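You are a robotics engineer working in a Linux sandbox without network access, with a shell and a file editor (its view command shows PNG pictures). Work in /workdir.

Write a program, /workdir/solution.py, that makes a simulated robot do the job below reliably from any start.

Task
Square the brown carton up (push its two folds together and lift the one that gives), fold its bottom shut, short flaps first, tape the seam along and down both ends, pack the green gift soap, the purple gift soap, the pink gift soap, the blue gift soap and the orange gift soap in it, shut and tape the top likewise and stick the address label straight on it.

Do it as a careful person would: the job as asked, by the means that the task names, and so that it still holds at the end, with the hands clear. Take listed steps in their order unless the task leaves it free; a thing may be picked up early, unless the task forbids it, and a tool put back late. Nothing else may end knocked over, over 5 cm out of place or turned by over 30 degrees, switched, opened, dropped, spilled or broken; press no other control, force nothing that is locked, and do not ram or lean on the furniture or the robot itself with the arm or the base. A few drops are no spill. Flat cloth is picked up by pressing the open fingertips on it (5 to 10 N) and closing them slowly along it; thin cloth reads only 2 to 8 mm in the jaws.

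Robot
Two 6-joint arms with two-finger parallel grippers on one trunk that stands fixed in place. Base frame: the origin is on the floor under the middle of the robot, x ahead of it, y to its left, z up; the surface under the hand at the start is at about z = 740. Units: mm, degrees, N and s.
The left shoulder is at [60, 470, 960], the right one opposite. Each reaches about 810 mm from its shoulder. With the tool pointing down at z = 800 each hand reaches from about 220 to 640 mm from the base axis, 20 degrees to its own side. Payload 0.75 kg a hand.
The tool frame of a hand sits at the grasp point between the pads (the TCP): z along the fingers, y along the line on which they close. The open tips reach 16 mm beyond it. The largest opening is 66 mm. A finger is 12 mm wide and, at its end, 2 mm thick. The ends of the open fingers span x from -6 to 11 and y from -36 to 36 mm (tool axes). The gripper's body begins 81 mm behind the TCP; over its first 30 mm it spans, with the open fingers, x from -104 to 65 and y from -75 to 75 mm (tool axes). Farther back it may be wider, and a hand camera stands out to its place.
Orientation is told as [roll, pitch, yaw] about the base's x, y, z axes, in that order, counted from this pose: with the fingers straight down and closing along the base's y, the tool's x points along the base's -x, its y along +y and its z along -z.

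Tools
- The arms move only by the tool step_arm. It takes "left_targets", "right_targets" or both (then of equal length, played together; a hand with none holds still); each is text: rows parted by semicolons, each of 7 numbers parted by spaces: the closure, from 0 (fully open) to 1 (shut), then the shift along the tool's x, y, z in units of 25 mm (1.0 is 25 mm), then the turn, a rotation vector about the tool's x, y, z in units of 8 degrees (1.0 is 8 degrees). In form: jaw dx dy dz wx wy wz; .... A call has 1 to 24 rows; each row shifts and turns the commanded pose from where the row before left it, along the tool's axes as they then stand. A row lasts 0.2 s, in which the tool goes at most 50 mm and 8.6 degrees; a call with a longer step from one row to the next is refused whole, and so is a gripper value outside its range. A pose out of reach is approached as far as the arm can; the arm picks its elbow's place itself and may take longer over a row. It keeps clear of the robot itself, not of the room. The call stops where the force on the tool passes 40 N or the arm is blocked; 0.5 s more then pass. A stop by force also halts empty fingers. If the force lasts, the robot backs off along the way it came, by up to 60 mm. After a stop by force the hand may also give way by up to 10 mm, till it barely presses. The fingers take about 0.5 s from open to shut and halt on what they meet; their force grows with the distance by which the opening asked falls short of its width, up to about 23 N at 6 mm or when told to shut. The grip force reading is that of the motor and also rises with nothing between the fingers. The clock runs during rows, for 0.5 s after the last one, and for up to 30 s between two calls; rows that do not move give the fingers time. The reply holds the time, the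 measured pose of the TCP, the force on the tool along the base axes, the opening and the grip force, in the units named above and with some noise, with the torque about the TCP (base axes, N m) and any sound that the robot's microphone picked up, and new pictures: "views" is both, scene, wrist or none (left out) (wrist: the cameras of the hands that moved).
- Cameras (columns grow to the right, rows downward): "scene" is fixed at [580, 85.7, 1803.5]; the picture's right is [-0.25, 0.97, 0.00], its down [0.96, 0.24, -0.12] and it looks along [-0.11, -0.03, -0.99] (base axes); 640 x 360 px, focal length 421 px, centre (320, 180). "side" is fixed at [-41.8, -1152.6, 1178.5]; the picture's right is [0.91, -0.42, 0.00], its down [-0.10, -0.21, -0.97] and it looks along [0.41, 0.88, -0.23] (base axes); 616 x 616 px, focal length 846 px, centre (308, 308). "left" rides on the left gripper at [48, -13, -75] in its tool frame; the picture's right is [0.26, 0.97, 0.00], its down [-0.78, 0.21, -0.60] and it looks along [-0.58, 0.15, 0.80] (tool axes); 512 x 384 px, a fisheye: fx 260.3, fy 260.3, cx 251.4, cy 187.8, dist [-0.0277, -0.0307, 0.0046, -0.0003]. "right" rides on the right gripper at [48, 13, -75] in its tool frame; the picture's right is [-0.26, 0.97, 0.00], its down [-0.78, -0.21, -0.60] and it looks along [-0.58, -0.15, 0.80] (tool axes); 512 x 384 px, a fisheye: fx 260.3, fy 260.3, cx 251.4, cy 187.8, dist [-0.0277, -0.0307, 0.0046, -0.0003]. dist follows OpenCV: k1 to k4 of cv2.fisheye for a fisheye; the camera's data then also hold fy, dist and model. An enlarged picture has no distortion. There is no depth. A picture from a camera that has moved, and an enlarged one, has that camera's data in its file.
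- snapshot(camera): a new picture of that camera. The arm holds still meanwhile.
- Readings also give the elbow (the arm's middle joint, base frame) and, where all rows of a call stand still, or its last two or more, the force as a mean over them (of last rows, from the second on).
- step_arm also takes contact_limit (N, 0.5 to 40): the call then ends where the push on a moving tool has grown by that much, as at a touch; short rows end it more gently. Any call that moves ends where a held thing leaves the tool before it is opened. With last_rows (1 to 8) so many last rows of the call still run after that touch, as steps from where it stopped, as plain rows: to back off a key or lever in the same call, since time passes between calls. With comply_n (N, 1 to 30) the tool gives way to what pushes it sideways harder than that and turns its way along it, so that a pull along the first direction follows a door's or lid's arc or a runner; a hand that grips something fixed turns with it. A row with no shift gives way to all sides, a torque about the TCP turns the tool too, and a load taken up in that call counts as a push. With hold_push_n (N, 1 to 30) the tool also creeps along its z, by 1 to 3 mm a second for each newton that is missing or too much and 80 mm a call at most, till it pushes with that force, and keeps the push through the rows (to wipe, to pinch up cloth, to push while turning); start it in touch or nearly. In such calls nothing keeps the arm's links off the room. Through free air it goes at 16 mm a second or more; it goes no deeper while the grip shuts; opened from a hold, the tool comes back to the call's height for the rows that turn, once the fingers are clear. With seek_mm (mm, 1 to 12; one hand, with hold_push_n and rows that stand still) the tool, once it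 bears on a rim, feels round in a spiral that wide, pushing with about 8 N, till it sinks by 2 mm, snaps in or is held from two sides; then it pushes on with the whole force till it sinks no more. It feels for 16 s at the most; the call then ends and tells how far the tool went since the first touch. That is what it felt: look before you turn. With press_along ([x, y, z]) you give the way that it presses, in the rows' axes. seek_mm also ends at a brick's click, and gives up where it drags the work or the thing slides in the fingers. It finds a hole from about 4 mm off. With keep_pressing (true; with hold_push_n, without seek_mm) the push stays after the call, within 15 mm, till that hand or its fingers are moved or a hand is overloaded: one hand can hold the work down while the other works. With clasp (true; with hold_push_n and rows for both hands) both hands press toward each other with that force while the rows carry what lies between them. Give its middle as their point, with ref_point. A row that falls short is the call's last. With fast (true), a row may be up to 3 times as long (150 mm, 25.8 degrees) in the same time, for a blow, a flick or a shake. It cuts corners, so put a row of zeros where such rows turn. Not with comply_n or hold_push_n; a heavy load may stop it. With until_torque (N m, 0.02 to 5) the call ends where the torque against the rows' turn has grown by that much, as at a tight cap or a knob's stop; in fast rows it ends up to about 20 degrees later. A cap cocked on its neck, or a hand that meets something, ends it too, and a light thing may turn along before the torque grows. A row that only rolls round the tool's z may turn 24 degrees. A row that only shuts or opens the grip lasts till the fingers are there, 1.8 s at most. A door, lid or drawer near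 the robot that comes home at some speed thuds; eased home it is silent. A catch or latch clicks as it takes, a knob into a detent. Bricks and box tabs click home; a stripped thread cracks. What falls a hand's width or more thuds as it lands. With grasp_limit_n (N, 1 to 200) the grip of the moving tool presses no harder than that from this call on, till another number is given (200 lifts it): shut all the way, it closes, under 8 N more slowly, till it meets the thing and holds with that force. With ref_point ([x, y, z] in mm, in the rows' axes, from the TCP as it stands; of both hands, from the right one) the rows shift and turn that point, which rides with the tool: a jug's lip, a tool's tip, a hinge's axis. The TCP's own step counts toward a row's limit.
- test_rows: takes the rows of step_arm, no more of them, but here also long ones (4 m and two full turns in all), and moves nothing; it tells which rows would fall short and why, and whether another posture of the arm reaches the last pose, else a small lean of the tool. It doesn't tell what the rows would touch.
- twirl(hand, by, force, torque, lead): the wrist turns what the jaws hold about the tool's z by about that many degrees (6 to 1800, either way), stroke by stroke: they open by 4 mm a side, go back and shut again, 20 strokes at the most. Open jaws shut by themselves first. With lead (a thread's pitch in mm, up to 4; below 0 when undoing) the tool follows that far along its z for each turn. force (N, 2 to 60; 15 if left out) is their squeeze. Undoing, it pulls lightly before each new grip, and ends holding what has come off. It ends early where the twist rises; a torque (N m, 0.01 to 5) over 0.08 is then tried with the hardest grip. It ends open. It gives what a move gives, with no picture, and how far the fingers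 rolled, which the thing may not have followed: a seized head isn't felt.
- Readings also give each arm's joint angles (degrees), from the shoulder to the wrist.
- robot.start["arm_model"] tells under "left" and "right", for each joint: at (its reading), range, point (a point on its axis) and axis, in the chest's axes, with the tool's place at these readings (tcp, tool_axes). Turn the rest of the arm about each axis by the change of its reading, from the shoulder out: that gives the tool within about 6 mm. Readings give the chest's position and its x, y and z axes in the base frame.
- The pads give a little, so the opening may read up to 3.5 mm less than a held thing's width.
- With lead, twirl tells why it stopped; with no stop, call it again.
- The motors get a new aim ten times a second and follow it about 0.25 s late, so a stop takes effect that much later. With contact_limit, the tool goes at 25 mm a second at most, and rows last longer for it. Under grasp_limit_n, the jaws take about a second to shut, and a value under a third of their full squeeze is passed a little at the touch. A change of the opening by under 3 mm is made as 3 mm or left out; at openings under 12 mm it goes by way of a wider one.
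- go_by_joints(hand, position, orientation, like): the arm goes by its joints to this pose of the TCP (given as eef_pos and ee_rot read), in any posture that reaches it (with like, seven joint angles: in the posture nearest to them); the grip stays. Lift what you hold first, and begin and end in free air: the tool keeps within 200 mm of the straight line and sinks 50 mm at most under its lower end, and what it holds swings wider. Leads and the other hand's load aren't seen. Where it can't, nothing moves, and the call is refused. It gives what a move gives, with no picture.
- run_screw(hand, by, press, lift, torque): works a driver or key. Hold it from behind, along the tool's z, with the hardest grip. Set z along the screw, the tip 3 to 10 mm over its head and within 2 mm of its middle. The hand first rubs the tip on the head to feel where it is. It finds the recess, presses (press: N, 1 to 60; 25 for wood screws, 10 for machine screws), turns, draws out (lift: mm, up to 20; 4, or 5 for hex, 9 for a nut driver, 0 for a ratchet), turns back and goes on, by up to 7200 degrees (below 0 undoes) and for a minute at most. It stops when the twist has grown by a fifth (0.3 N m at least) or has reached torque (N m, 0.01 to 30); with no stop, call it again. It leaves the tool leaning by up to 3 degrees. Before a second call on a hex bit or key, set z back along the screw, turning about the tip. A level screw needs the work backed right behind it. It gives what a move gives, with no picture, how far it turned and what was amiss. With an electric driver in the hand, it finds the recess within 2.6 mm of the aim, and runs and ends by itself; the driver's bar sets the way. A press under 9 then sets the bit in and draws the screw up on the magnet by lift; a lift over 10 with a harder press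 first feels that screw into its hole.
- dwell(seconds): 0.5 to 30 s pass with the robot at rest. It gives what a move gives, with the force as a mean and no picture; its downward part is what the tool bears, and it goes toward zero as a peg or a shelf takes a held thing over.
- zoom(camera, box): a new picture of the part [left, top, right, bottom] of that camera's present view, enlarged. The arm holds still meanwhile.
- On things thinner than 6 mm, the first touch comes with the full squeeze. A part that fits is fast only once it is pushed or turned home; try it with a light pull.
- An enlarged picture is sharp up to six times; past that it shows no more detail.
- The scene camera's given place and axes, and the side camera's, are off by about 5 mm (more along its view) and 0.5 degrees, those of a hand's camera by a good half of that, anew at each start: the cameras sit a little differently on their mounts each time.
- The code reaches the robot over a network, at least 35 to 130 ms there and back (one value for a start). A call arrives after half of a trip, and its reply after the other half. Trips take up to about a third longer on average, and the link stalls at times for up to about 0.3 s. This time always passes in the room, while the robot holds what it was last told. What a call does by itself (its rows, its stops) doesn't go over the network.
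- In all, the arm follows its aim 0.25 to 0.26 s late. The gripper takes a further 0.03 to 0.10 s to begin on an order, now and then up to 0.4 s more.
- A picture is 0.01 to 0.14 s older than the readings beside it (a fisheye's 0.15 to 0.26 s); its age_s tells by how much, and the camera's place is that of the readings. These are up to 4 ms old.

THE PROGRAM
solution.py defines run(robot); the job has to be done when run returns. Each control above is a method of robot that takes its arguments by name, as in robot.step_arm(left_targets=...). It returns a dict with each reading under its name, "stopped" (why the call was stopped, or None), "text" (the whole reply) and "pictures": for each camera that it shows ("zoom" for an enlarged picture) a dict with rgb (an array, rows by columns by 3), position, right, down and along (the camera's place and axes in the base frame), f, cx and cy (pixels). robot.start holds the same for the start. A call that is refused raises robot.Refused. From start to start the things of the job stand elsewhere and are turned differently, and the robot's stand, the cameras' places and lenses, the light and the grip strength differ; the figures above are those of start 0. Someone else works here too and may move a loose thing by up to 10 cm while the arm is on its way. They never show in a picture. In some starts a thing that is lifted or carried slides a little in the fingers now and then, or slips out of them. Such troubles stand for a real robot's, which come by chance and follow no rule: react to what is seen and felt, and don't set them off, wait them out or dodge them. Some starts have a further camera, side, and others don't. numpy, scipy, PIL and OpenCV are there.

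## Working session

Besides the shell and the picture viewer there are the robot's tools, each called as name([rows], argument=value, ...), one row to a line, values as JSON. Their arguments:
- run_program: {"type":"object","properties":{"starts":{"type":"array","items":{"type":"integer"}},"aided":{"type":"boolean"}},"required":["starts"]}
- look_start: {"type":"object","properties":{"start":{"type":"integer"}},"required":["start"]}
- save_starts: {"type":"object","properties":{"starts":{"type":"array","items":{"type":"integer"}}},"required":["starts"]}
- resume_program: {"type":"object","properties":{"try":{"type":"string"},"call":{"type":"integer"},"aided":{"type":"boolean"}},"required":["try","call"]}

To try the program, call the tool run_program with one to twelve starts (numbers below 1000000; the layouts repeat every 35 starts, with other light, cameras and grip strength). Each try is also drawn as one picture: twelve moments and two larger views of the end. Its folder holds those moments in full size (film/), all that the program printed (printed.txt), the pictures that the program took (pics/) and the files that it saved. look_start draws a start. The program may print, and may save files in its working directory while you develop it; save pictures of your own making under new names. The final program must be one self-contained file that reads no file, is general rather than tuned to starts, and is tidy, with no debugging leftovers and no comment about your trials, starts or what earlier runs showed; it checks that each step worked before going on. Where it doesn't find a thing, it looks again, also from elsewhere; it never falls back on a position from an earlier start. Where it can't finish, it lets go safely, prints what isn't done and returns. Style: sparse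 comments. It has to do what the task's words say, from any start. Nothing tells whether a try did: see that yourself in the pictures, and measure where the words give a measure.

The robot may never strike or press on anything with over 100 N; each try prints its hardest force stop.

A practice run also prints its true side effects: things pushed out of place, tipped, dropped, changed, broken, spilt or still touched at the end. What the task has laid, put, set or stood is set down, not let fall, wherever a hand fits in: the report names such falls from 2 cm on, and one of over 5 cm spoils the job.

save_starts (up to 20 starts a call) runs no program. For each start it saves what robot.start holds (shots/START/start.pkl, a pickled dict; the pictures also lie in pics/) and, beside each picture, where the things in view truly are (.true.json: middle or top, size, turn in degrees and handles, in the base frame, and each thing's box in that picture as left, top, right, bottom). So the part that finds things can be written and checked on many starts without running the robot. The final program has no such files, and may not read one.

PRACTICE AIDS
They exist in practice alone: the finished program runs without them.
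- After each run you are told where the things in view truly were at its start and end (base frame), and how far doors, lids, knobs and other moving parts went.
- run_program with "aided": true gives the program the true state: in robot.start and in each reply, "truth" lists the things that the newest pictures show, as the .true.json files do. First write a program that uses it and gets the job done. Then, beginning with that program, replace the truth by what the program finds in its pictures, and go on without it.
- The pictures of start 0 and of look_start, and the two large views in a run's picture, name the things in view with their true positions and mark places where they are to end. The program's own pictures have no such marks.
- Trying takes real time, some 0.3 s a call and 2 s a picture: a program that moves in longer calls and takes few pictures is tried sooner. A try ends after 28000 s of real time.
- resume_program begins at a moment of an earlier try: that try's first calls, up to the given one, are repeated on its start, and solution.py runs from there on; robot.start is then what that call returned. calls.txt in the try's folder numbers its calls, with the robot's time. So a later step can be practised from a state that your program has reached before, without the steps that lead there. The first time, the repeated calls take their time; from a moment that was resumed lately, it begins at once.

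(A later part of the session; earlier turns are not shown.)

```bash
cd /workdir && cat f/h_job.py f/i_run.py
```

```text
    # ----------------------------------------------------------------------------- turning it over

    def turn_over(self):
        if self.carton.stance == ON_FLAPS:
            self.clasp(Carton(ON_END, self.turning_place + vec(0, 30, 0), 90), self.carton.middle - self.carton.u * 15, 0)
        if self.carton.stance == ON_END:
            self.clasp(Carton(STANDING, self.turning_place, 90), self.carton.middle - self.carton.u * 24, 90)

    def clasp(self, goal, middle, roll):
        """Roll the carton by a quarter turn between the right hand's open tips and the left hand's shut ones."""
        box = self.carton

        def pose(arm, part, gap=None, back=0):
            swing = (goal.angle - box.angle) * part
            at = middle - arm.side * box.n * (78 + back)
            way = To(at, turn(box.n, roll) @ aim(box.angle, 13), 0)
            if gap is not None:
                way = box.tumbled(box.top + (goal.top - box.top) * part, rot_z(swing) @ turn(box.n, -90 * part), gap)(way)
            if arm is self.right:
                return way
            square = box.angle + swing + 180
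            return To(way.at, aim(square + np.clip(wrap(bearing(way.at - arm.shoulder) - square), -25, 25), 13), 1)

        def carry(arm):
            steps = [(0, None)] + [(part, 22) for part in np.linspace(0, 1, 13)] + [(1, -1)]
            return [pose(arm, part, gap).pushing(7 * arm.side * heading(box.angle + (goal.angle - box.angle) * part))
                    for part, gap in steps]

        for arm in self.rig.arms:
            arm.approach(pose(arm, 0, back=30), *carry(arm), back=UP * 90)
        self.rig.move({arm: [pose(arm, 0, back=10)] for arm in self.rig.arms})
        self.rig.trim(*self.rig.arms)
        self.rig.move({arm: carry(arm)[:1] for arm in self.rig.arms}, speed=25)
        self.rig.move({arm: carry(arm)[1:] for arm in self.rig.arms}, speed=55, spin=20)
        self.rig.move({arm: [pose(arm, 1, -1, 3).pushing(ZERO), pose(arm, 1, 5, 22)] for arm in self.rig.arms}, speed=40)
        self.rig.move({arm: [pose(arm, 1, 110, 40)] for arm in self.rig.arms})
        self.look(goal, corner=4, flaps=8)

    def drag(self, place, angle):
        """Slide the open carton by its near short flap."""
        box, arm = self.carton, self.left
        goal = box.moved(place, angle)
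        if norm(goal.top - box.top) < 12 and abs(goal.angle - box.angle) < 5:
            return
        arm.tip = ZERO
        way = [To(box.at(LONG, 0, 36) * (1 - t) + goal.at(LONG, 0, 36) * t,
                  aim(box.angle + (goal.angle - box.angle) * t + 180, 80)) for t in np.linspace(0, 1, 7)]
        arm.approach(way[0].by(UP * 75).shut(.35), *way, back=UP * 20)
        arm.go(way[0])
        arm.grip(1, rows=4, grasp_limit_n=200)
        if not 1 < arm.gap < 8:
            raise Trouble("the flap is not in the jaws")
        arm.move(*way[1:], speed=50, spin=15)
        self.rig.follow({arm: way[-1:]}, tolerance=2.5)
        arm.move(To(jaw=.35, push=ZERO), To(), To())
        arm.shift(UP * 80)
        arm.empty()
        self.look(goal, flaps=10)

    def break_in(self):
        """The long flaps are too stiff at first to be folded without shifting the carton."""
        self.splay((62, -20, 10), (58, 30, 30), SPLAYED)

    def splay(self, left, right, outcome):
        """Take each long flap in a hand and bend it outward through these angles."""
        box = self.carton
        angles = {arm: (-now * (abs(now) > 12), *later)
                  for arm, now, later in zip(self.rig.arms, box.flaps[2:], (left, right))}

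        def pose(arm, stage, length=44):
            swing = turn(box.u, -arm.side * np.interp(stage, range(len(left) + 1), angles[arm]))
            return To(box.at(42 + arm.side * 33, -arm.side * SHORT, -2) + swing @ UP * length, swing @ aim(box.angle - 90, 88))

        def bend(first, last):
            self.rig.move({arm: [pose(arm, stage) for stage in np.linspace(first, last, 9)[1:]]
                           for arm in self.rig.arms}, spin=20)

        for arm in self.rig.arms:
            arm.tip = ZERO
            arm.approach(pose(arm, 0, 115).shut(.3), *(pose(arm, stage / 2) for stage in range(5)), back=UP * 20)
        self.rig.move({arm: [pose(arm, 0)] for arm in self.rig.arms})
        self.rig.trim(*self.rig.arms)
        self.rig.move({arm: [To(jaw=1)] * 4 for arm in self.rig.arms}, grasp_limit_n=200)
        if not all(1 < arm.gap < 8 for arm in self.rig.arms):
            raise Trouble("a flap is not in the jaws")
        for stage in range(1, len(left) + 1):
            bend(stage - 1, stage)
            self.rig.wait(2 if stage < len(left) else .5)
        self.rig.move({arm: [To(jaw=.45)] * 3 + [pose(arm, len(left), 115)] for arm in self.rig.arms})
        for arm in self.rig.arms:
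            arm.shift(UP * 40)
            arm.empty()
        self.look(box.folded(*box.flaps[:2], *outcome), flaps=(8, 8, 20, 20))

    # ------------------------------------------------------------------------------------- packing

    def pack(self, colour):
        """After a slip the soap may lie lower, beside its board, or in the carton already."""
        self.rig.tuck()
        box, depth = self.carton, 7 if colour in self.inside_without else 2
        inside = self.eye.close_up(box.top, 300).colours(grid(box.at(0, 0, -50), box.angle, 60, 95, 3))
        inside = np.log(cv2.blur(inside, (3, 3)) + 10)
        change = norm(inside - self.inside_without.setdefault(colour, inside), axis=2)
        try:
            self.find_soap(colour)
        except Trouble:
            if np.mean(change > .4) < .05:
                raise
        else:
            self.put_soap(colour, depth)
        del self.soaps[colour]

    def put_soap(self, colour, depth):
        box, arm = self.carton, self.left
        along, lean, rise = SLOTS[colour]

        def above(z, dip=75):
            return To(level(box.at(along, -22, 0), z), turn(box.n, lean) @ aim(box.angle + 180, dip))

        way = [above(955, 60), above(892, 73), above(830 + rise)]
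        grip, dip = self.take_soap(colour, depth, way)
        try:
            arm.move(grip.by(UP * 45).shut(), grip.by(UP * 175).shut(), way[0], speed=150)
            self.rig.trim(arm)
            arm.move(*way[1:])
            with suppress(Trouble):
                arm.lower(above(753 + rise + 29 * cos(lean) + 25 * sin(abs(lean)) + 39 * sin(75 - dip)))
            if arm.at[2] > box.top[2] + 8:
                raise Trouble(f"the {colour} soap does not go into the carton")
        except Trouble:
            if 43 < arm.gap < 55:
                arm.move(To(level(arm.at, 955)), grip.by(UP * 175).shut(), grip.by(UP * 30).shut())
            raise
        if not 43 < arm.gap < 55:
            raise Trouble(f"the {colour} soap slipped")
        arm.grip(.11)
        arm.load = 0
        arm.move(To(arm.goal.at - arm.rot[:, 2] * 20), *way[1::-1])
        arm.empty()
        self.look(box.folded(0, 0, *SPLAYED), flaps=8)

    def take_soap(self, colour, depth, way):
        arm, soap = self.left, self.soaps[colour]
        arm.tip = ZERO
        grip, dip = self.soap_grip(soap, depth, way)
        arm.approach(grip.by(UP * 62), grip, grip.by(UP * 175), *way, back=UP * 53)
        seen = refined(self.eye.glance(arm), soap, SOAP, 14, 12)
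        if not seen:
            raise Trouble(f"the {colour} soap is not under the hand")
        grip = soap.carrying(grip, seen)
        arm.go(grip.by(UP * 24), speed=60)
        arm.lower(grip)
        arm.grip(1, rows=6, grasp_limit_n=16)
        if not 48 < arm.gap < 55:
            raise Trouble(f"the {colour} soap is not well in the jaws")
        arm.load = .11
        return grip, dip

    def find_soap(self, colour):
        """The soap on the table that lies nearest to where this one was seen last."""
        def finder(picture):
            others = [soap.middle for name, soap in self.soaps.items() if name != colour]
            soaps = [soap for soap in find_soaps(picture, near, 270) if not self.carton.roof(soap.middle[None], -8).any()
                     and all(norm(soap.middle - other) > 12 for other in others)]
            return min(soaps, key=lambda soap: norm(soap.middle - near), default=None)

        near = self.soaps[colour].middle
        self.soaps[colour] = self.eye.find(f"the {colour} soap", finder, near, 320)

    def soap_grip(self, soap, depth, way):
        """The most upright grip across the soap that the arm can reach and carry on from."""
        def pose(azimuth, dip, side):
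            return To(soap.at(0, 0, -depth), aim(azimuth, dip) @ turn(vec(1, 0, 0), side), 0)

        def cost(choice):
            grip = pose(*choice)
            outline = grip.at + HAND_OUTLINE @ grip.rot.T
            return (10 * max(norm(arm.wrist(grip)) - REACH, 0) + 60 * any(outline[:, 2] < self.carton.roof(outline, 6))
                    - choice[1] + 2 * abs(choice[2]) + 15 * grip.rot[1, 2])

        arm = self.left
        for choice in sorted(product((soap.angle, soap.angle + 180), (75, 68, 62, 56), (0, 8, -8, 15, -15, 22, -22)),
                             key=cost):
            grip = pose(*choice)
            if any(least > 8 for least, _ in arm.postures([grip.by(UP * 115), grip, grip.by(UP * 175), *way])):
                return grip, choice[1]
        raise Trouble("a soap is out of reach")

    # ---------------------------------------------------------------------------- folding the top

    def fold_top(self):
        """The soaps stop the short flaps at level, so they have to be held until a long flap is over them."""
        begun = self.carton.flaps[2] > 35 and self.carton.flaps[:2].min() > 45
        if not begun and self.carton.flaps[2:].max() > -15:
            self.splay((50, 22), (47, 26), (-21, -27))
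        box, left, right, pose = self.carton, self.left, self.right, self.on_long_flap
        if not begun:
            self.hold_short_flaps()
            left.approach(pose(left, -32, 50, 22), pose(left, 85, 50), back=UP * 70)
            self.rig.follow({left: [pose(left, angle, 50) for angle in np.linspace(-30, 72, 8)]})
            right.shift(right.rot[:, 2] * -40, UP * 110 - box.n * 40)
            right.empty()
        else:
            left.approach(pose(left, 20, 50, 18), pose(left, 85, 50), back=UP * 70)
            self.rig.follow({left: [pose(left, 40, 50), pose(left, 56, 50)]})
        self.rig.follow({left: [pose(left, 72, 50), pose(left, 86, 50)]})
        left.move(self.brace().by(UP * 3).pushing(-3 * UP), speed=60)
        left.hold_down(self.brace(), 16)
        right.approach(pose(right, -32, off=22), pose(right, 85), back=UP * 70 - box.u * 20)
        self.rig.follow({right: [pose(right, angle) for angle in np.linspace(-30, 86, 9)]})
        self.leave_long_flaps()

    def hold_short_flaps(self):
        """Each hand folds one in; then the right hand's open fingers wedge between the two."""
        box, left, right = self.carton, self.left, self.right

        def pose(arm, angle):
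            length = np.interp(angle, (40, 100), (48, 56 if arm is right else 38))
            at = (box.at(-arm.side * LONG, -10, -6)
                  + flap_point(arm.side * box.u, max(angle, 0), length, np.interp(angle, (-20, 0, 90), (25, 8, 2))))
            if arm is left:
                return To(at, aim(box.angle - 90, 47), 1)
            return To(at, frame(tan(15) * box.n - UP, box.u), 0)

        right.tip = vec(0, -33, 16)
        for arm in self.rig.arms:
            arm.approach(pose(arm, -20), pose(arm, 50), pose(arm, 100), back=UP * 80)
        self.rig.follow({arm: [pose(arm, angle) for angle in np.linspace(0, 100, 7)] for arm in self.rig.arms})
        self.rig.follow({right: [To(box.at(along, -10, -18)) for along in (-44, -34)]}, tolerance=3)
        right.move(To(box.at(-34, -10, -26), push=-14 * UP))
        left.shift(box.u * 55 + UP * 55, box.n * 30 + UP * 60)

    # ----------------------------------------------------------------------------------- labelling

    def stick_label(self):
        untouched = self.pinch is None
        if untouched or not self.label_at(self.label_place()):
            if untouched or self.label_at(self.label):
                self.take_label()
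            self.lay_label()
        self.press_label()

    def label_place(self, up=1):
        return Thing(self.carton.at(0, LABEL_ACROSS, up), self.carton.angle - 90)

    def label_at(self, place):
        return find_label(self.eye.close_up(place.middle, 260), place.middle, 70, place.angle)

    def take_label(self):
        """Pinch the corner that juts out over the feeder, and peel the label off."""
        label, arm = self.find_label(self.label.middle, 120), self.right
        arm.empty()
        arm.tip = ZERO
        grips = [To(label.at(*LABEL_GRIP, 2), frame(aim(label.angle + azimuth, 16)[:, 2], UP), .65)
                 for azimuth in range(75, 100, 5)]
        starts = [grip.by(-50 * grip.rot[:, 2]) for grip in grips]
        arm.travel(starts[1].by(UP * 130), starts[1], grips[1])
        start = arm.first_allowed(starts)
        grip = start.by(50 * start.rot[:, 2])
        arm.go(start)
        arm.go(grip, speed=40)
        arm.grip(1, rows=5, grasp_limit_n=200)
        self.label, self.pinch = label, grip.shut()
        arm.held = np.array([(label.at(a, b) - grip.at) @ grip.rot for a in (-57, 57) for b in (-38, 38)])
        arm.shift(UP * 20, UP * 50 - heading(label.angle) * 10, speed=30)
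        arm.shift(UP * 100)

    def lay_label(self):
        """Lay it beside the seam, far end first, and hold that end down while the jaws let go."""
        box, arm, other, above = self.carton, self.right, self.left, self.label_place(47)
        arm.tip = ZERO
        hover = self.label.carrying(self.pinch, above)
        hover = hover._replace(rot=turn(box.n, -10) @ hover.rot)
        pin = To(box.at(-25, LABEL_ACROSS, 0), aim(bearing(box.top - other.shoulder) - 4, 46), 1)
        other.travel(pin.by(UP * 100 + box.n * 120), pin)
        arm.approach(hover, hover.by(-UP * 35), back=UP * 95)
        held = refined(self.eye.close_up(box.top, 300), above, drooping_label(hover.at[2]), 20, 15)
        if not held:
            raise Trouble("the label is not in the jaws")
        laid = held.carrying(arm.pose(arm.q), self.label_place(12))
        arm.go(laid.by(UP * 20), laid, speed=30)
        other.go(pin.by(UP * 30))
        other.move(pin.pushing(-8 * UP), speed=30)
        arm.grip(.85)
        arm.move(To(laid.at - 36 * box.n, turn(box.u, 12) @ laid.rot), speed=25)
        arm.grip(1)
        other.shift(UP * 40, UP * 50 + box.n * 110)
        arm.shift(UP * 110)
        self.look()
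        if not self.label_at(self.label_place()):
            raise Trouble("the label has not stayed on the carton")

    def press_label(self):
        box, arm, place = self.carton, self.right, self.label_place()
        arm.empty()
        label = self.find_label(place.middle, 70, place.angle)
        dabs = [To(label.at(along, across), aim(box.angle, 72), 1) for along, across in (
            (0, 0), (0, 26), (-44, 26), (-44, 0), (-44, -24), (0, -24), (44, -24), (44, 0), (44, 26))]
        arm.approach(dabs[0].by(UP * 15), *dabs, back=UP * 90)
        for dab in dabs:
            arm.move(dab.by(UP * 10), dab.pushing(-7 * UP), To(), dab.by(UP * 10).pushing(ZERO), speed=50)
        arm.shift(UP * 90)
        self.look()
        if abs(self.find_label(label.middle, 70, label.angle).angle - self.label_place().angle) > 8:
            raise Trouble("the label is askew")


def flap_point(inward, angle, length, off):
    """From a flap's hinge to a point `off` outside its face, when it is folded in by `angle`."""
    return length * (inward * sin(angle) + UP * cos(angle)) + off * (UP * sin(angle) - inward * cos(angle))


SPLAYED = (-4, -29)
SLOTS = dict(zip(WRAPPERS, ((-52, -20, 0), (52, 20, 0), (0, 0, 0), (-50, -18, 30), (50, 18, 30))))
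LABEL_GRIP, LABEL_ACROSS = (-49, -24), -32


def run(robot):
    job = Job(robot)
    steps = job.steps()
    for index, (_, step) in enumerate(steps):
        try:
            job.attempt(step)
        except Trouble as trouble:
            with suppress(Trouble):
                job.rig.tuck()
            print(f"Stopped, as {trouble}. Not done:", "; ".join(name for name, _ in steps[index:]))
            return
    print("The carton is packed, taped and labelled.")
```

```bash
cd /workdir && cat f/f_gun.py f/e_see.py
```

```text
# ------------------------------------------------------------------------------------ the tape gun

GUN_IN_HAND = frame(vec(cos(41.5), 0, -sin(41.5)), vec(0, -1, 0))
GUN_GRIP, ROLLER = vec(44, 0, -11), vec(231, -34, 0)        # from the middle of the handle
GUN_FACES = np.array(prism([(-60, -10.5), (69, -10.5), (69, 10.5), (-60, 10.5)], -15, 15)
                     + prism([(128 + 53 * cos(angle), 27 + 53 * sin(angle)) for angle in range(0, 360, 30)], -24, 24)
                     + [[(72, -14, -29), (240, -34, -29), (163, 43, -29), (72, 43, -29)]])
GUN_CARRY = vec(10, 0, 90, 0, 60, -60)
FIRST_END, SEAM, LAST_END = -1, 0, 1
TOUCHING, CLEAR = 12, 28


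class Gun:
    """The tape gun in a hand, whose working point is the roller.

    Its long lever makes it nod in the jaws and pries them open; the camera and their gap tell how far.
    The roller has to lie flat, so the gun is brought into reach mostly by turning it in the plane that it
    rolls on. It is kept off the upright, where the hand is too stiff.
    """

    # For each face: the place that is hardest to reach; tilt, lean and swing at ease and when stretched; pushes.
    FACES = {FIRST_END: (-10, (-51, 0, -1), (-47, 16, -4), (5, 7, 8)),
             SEAM: (-97, (-22, 1, -1), (-16, 6, -10), (5, 7, 8)),
             LAST_END: (-12, (61, 0, 2), (54, 14, 5), (6.5, 8, 9))}

    def __init__(self, arm, eye, box):
        self.arm, self.eye, self.box, self.sounds = arm, eye, box, arm.rig.sounds
        self.snug, self.angles, self.aside = arm.gap, {}, {FIRST_END: 0, SEAM: 3, LAST_END: 3}
        self.believe(np.zeros(5))
        for face in self.FACES:
            self.choose_angles(face)

    def believe(self, state):
        """The state is the turn about the tool's y and z, how far the handle has slid out, and a level shift."""
        self.state, self.axes = state, rot_z(state[1]) @ rot_y(state[0]) @ GUN_IN_HAND
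        self.arm.tip = self.axes @ (ROLLER - GUN_GRIP - UP * state[2]) + state[3:] @ self.arm.rot[:2]

    def pried(self):
        return 8.3 * np.sqrt(max(self.arm.gap - self.snug - .15, 0))

    def see(self, face):
        """Find the gun in the hand; tell whether it was seen well enough."""
        def shape(states):
            axes = rot @ Rotation.from_euler("yz", states[:, :2], True).as_matrix() @ GUN_IN_HAND
            grip = tcp - axes[..., 2] * states[:, 2:3] + states[:, 3:] @ np.eye(2, 3)
            return np.einsum("sij,qkj->sqki", axes, GUN_FACES - GUN_GRIP) + grip[:, None, None]

        tcp, rot, _ = self.arm.forward(self.arm.q)
        nod, pry, slide = self.state[:3]
        pry, doubt = (pry, 2) if face else (self.pried() / 3, self.pried() / 3 + 2)
        edges = Edges(self.eye.close_up(tcp + rot @ self.arm.tip / 4, 360), tcp)
        fits = [edges.fit(shape, vec(nod, pry, slide + more, 0, 0), vec(15, doubt, .7 * more, 4, 4), vec(2, 2, 1, 1, 1))
                for more in (0, 16)]
        state, score = fits[int(fits[1][1] > 1.3 * fits[0][1])]
        if not 15 < self.arm.gap < 30:
            raise Trouble("the gun slipped")
        if score > .22:
            self.believe(state)
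        return score > .22

    def pose(self, at, tilt, lean, swing):
        u = self.box.u
        down, back = -UP * cos(tilt) - u * sin(tilt), -u * cos(tilt) + UP * sin(tilt)
        rot = rot_z(swing) @ turn(u, -lean) @ np.column_stack([down, back, np.cross(down, back)])
        return To(at, rot @ self.axes.T, 1, ZERO)

    def on(self, face, along, off=None, push=0):
        """The roller's axle `off` from a face, or as far from it as it is now."""
        box, aside = self.box, self.aside[face]
        at, out = (box.at(face * (LONG + 2), aside, along), face * box.u) if face else (box.at(along, aside, 0), UP)
        if off is None:
            off = (self.arm.at - at) @ out
            if abs(off - TOUCHING) > 22:
                raise Trouble("the roller has missed the carton")
        return self.pose(at + out * off, *self.angles[face]).pushing(-push * out)

    def choose_angles(self, face):
        along, easy, stretched, _ = self.FACES[face]
        for angles in np.linspace(easy, stretched, 17):
            self.angles[face] = angles + vec(0, 0, abs(face) * np.clip(self.box.corner - 90, -2, 2))
            if norm(self.arm.wrist(self.on(face, along, TOUCHING))) < REACH:
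                break

    def roll(self, *way):
        for waypoint in way:
            self.arm.move(waypoint, speed=25, spin=15)
            if norm(self.arm.lag) > 28:
                raise Trouble("the roller is caught")

    def gauge(self, face):
        if face:
            self.believe(np.r_[self.state[0], face * self.pried(), self.state[2:]])

    def lift(self, face, along):
        self.arm.move(self.on(face, along, CLEAR)._replace(rot=None))
        self.gauge(face)
        self.arm.go(self.on(face, along, CLEAR))

    def land(self, face, along, most):
        """Once down, the roller does not slide sideways, so it is lifted to be set right."""
        arm = self.arm
        for _ in range(3):
            self.see(face)
            if arm.row.push.any():
                miss = (arm.at - self.box.top) @ self.box.n
                if abs(miss) < 7:
                    return
                self.aside[face] = np.clip(self.aside[face] - miss / 2, -9, 9)
                self.lift(face, along)
                self.see(face)
            self.choose_angles(face)
            self.lift(face, along)
            self.roll(self.on(face, along, TOUCHING))
            push = 0
            for _ in range(5):
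                push = max(push, min(push + most / 3, max(most - 3, 3.5) if face and self.pried() > 7 else most))
                arm.move(self.on(face, along, push=push), To(), speed=25, spin=15)
                self.gauge(face)

    def stroke(self, face, first, last, rips):
        """Roll along a face, harder each time, until the tape has been heard to unroll that often in one piece."""
        for count, push in enumerate(self.FACES[face][-1]):
            if count:
                self.lift(face, last)
                self.arm.move(self.on(face, first, CLEAR), speed=60)
            start = len(self.sounds)
            self.land(face, first, push)
            self.roll(*(self.on(face, along, push=norm(self.arm.row.push)) for along in ((first + last) / 2, last)))
            pieces = " ".join(self.sounds[start:]).split("snap")
            if pieces[0 if face == LAST_END else -1].count("rip") >= rips:
                return True
        return False

    @property
    def cuts(self):
        return self.sounds.count("snap")

    def carry(self, *way):
        """To the first of these poses, with the gun hanging free and the wrist bent down."""
        choices = self.arm.postures(way)
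        if not choices:
            raise Trouble(f"the gun cannot reach {way[0].at.round()} and on")
        self.arm.glide([GUN_CARRY, choices[0][1]])

    def bring(self):
        self.carry(self.on(SEAM, -160, 60), self.on(FIRST_END, -40, CLEAR), self.on(LAST_END, -55, CLEAR))
        self.arm.move(self.pose(self.box.at(-150, 0, 0), *self.angles[FIRST_END] + vec(12, 0, 0)),
                      self.on(FIRST_END, -46, CLEAR))
        if not self.see(FIRST_END) or self.state[2] > 10:
            raise Trouble("the gun does not sit well in the jaws")

    def over_first_edge(self):
        self.arm.move(self.on(FIRST_END, 0, CLEAR - 6), self.on(FIRST_END, CLEAR + 6, CLEAR - 8),
                      self.on(SEAM, -97, CLEAR + 4), speed=60)

    def over_last_edge(self):
        self.arm.move(self.on(SEAM, 102, CLEAR + 4))
        self.see(SEAM)
        self.choose_angles(LAST_END)
        self.arm.move(self.pose(self.box.at(118, 0, CLEAR), 25, 4, 0), self.on(LAST_END, 12, CLEAR),
                      self.on(LAST_END, -12, CLEAR), speed=60)

    def cut(self):
        """Tip the blade into the tape, and take the gun off the wall."""
        arm, pressing, cuts = self.arm, self.arm.goal, self.cuts
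        for tilt in (44, 39, 34):
            if self.cuts == cuts:
                self.roll(self.pose(pressing.at, tilt, *self.angles[LAST_END][1:]).pushing(pressing.push))
        arm.shift(self.box.u * 30, speed=30)

    def leave(self):
        """Up by the shoulder alone, as the friction of a stretched elbow would pass for a collision."""
        arm, above = self.arm, self.box.at(0, 0, 90)
        arm.glide([arm.row.wanted - vec(0, max(above[2] - arm.at[2], 0) / 10, 0, 0, 0, 0)], speed=70)
        arm.move(self.pose(above, 0, 5, 0), speed=70, spin=25)


# ------------------------------------------------------------------------------ things on the table

LABEL_TOP, HANDLE_HEIGHT, HUB_TOP, SOAP_TOP = 824, 778, 807, 779
WRAPPERS = {"green": 85, "purple": 295, "pink": 345, "blue": 220, "orange": 22}


def mean_over(image, step, angle, along, across):
    """At each cell of a grid, the image's mean over a turned rectangle that is given from that cell."""
    half = int(norm([np.abs(along).max(), np.abs(across).max()]) / step) + 1
    corners = np.array([rot_z(angle) @ vec(a, b, 0) for a in along for b in across])[:, 1::-1]
    kernel = polygon(corners / step + half, (2 * half + 1,) * 2)
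    return cv2.filter2D(image, -1, kernel / kernel.sum())


def lighter_than_around(image, step, angle, parts, length, width):
    around = [mean_over(image, step, angle, along, across) for s in (-1, 1) for along, across in (
        (s * vec(length / 2 + 3, length / 2 + 10), vec(-.4, .4) * width),
        (vec(-.45, .45) * length, s * vec(width / 2 + 3, width / 2 + 10)))]
    inside = [mean_over(image, step, angle, vec(*part), vec(-.4, .4) * width) for part in parts]
    return np.min(inside, axis=0) - np.mean(around, axis=0) - np.std(around, axis=0)


SOAP = block(77, 49, SOAP_TOP - 28, SOAP_TOP - 1)
HANDLE = block(129, 21, HANDLE_HEIGHT - 15, HANDLE_HEIGHT + 15)


def refined(picture, thing, shape, shift=8, swing=10, least=.25):
    guess = vec(*thing.middle[:2], thing.angle)
    state, score = Edges(picture, thing.middle).fit(shape, guess, vec(shift, shift, swing), vec(1, 1, .7))
    return Thing(level(state, thing.middle[2]), state[2]) if score > least else None


def find_label(picture, near, span, angle=0):
    """The white label, with its length within 20 degrees of `angle`."""
    points, angles = grid(near, 0, span, span, 3), angle + np.arange(-20, 21, 5)
    white = np.log(picture.colours(points)[..., 2] + 30)
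    contrast = np.array([lighter_than_around(white, 3, a, ((-50, 0), (0, 50)), 114, 76) for a in angles])
    which, *cell = np.unravel_index(contrast.argmax(), contrast.shape)
    if contrast.max() > .15:
        return refined(picture, Thing(points[tuple(cell)], angles[which]), block(114, 76, near[2], near[2]))


def find_gun(picture, near):
    """The lying tape gun: the middle of its red handle, and the way from there along it to the roller."""
    points = grid(level(near, HANDLE_HEIGHT), 0, 280, 200, 2)
    red, green, blue = picture.colours(points).transpose(2, 0, 1)
    mask = ((green < .6 * red) & (green - blue < .22 * (red - blue)) & (red > 35)).astype(np.uint8)
    mask = cv2.morphologyEx(cv2.morphologyEx(mask, cv2.MORPH_CLOSE, np.ones((2, 2))), cv2.MORPH_OPEN, np.ones((3, 3)))
    handles, hubs = [], []
    for contour in cv2.findContours(mask, cv2.RETR_EXTERNAL, cv2.CHAIN_APPROX_SIMPLE)[0]:
        (column, row), sides, _ = cv2.minAreaRect(contour)
        middle, (width, length) = points[0, 0] + 2 * vec(row, column, 0), 2 * np.sort(sides)
        if 105 < length < 165 and 14 < width < 52:
            handles.append(middle)
        elif 58 < width and length < 88:
            hubs.append(picture.point(picture.pixel(middle), HUB_TOP))
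    for handle, hub in product(handles, hubs):
        if 108 < norm((hub - handle)[:2]) < 145:
            gun = Thing(handle, bearing(hub - handle) - atan(29, 122))
            return refined(picture, gun, HANDLE, 6, 2)


def find_soaps(picture, near, span):
    """Soaps, by their two bare ends, which are lighter than what lies round them."""
    points, angles = grid(level(near, SOAP_TOP), 0, span, span, 3), np.arange(0, 180, 7.5)
    light = np.log(picture.colours(points)[..., 1] + 20)
    contrast = np.array([lighter_than_around(light, 3, a, ((-36, -26), (26, 36)), 78, 50) for a in angles])
    soaps = []
    while contrast.max() > .15:
        which, *cell = np.unravel_index(contrast.argmax(), contrast.shape)
        soap = Thing(points[tuple(cell)], angles[which])
        contrast[:, norm(points - soap.middle, axis=2) < 50] = 0
        soaps.append(refined(picture, soap, SOAP, least=.42))
    return [soap for soap in soaps if soap]


def likeness(picture, soap):
    """How much of each wrapper's hue the soap's band shows; glare makes all of them small."""
    rgb = picture.colours(grid(soap.middle, soap.angle, 19, 20, 2))
    hue, saturation, _ = cv2.cvtColor(rgb, cv2.COLOR_RGB2HSV).reshape(-1, 3).T
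    return np.array([np.mean(saturation * np.exp(-(wrap(hue - other) / 30) ** 2)) for other in WRAPPERS.values()])


def taped_part(picture, carton):
    """How much of the seam is covered by the tape, which is more orange or shinier than the card beside it."""
    tones = np.log(picture.colours(grid(carton.top, carton.angle + 90, 100, 60, 2)) + 10)
    contrast = np.median(tones[:, 21:40], axis=1) - np.median(tones[:, np.r_[:13, -13:0]], axis=1)
    return np.mean(norm(contrast, axis=1) > .11)


def find_bounds(picture, carton):
    """How far ahead the table begins, and the foot of the card that stands behind the carton."""
    middle = level(vec(470, carton.at(-75, 0, 0)[1]), TABLE)
    points = grid(middle, 0, 300, 420, 2)
    red, _, blue = cv2.blur(picture.colours(points), (7, 3)).transpose(2, 0, 1)
    x, on_carton = points[:, 0, 0], norm(points - carton.top, axis=2) < 80
    warm = red - blue > .72 * np.median((red - blue)[on_carton])
    grey = 1 - blue / (red + 1) < .72 * np.median((1 - blue / (red + 1))[on_carton])
    grey &= (x > carton.top[0] + 60)[:, None]
    grey[-1] = True
    foot, beside = x[grey.argmax(axis=0)][130:-130], points[0, 130:-130, 1] - middle[1]
    lines = np.array(list(product(x, np.arange(-15, 16))))
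    near = np.maximum(4 - np.abs(lines[:, :1] - tan(lines[:, 1:]) * beside - foot), 0)
    ahead, angle = lines[(near * (foot < x[-1])).sum(axis=1).argmax()]
    return np.median(x[warm.argmax(axis=0)]), Thing(vec(ahead, middle[1], TABLE), angle)
```

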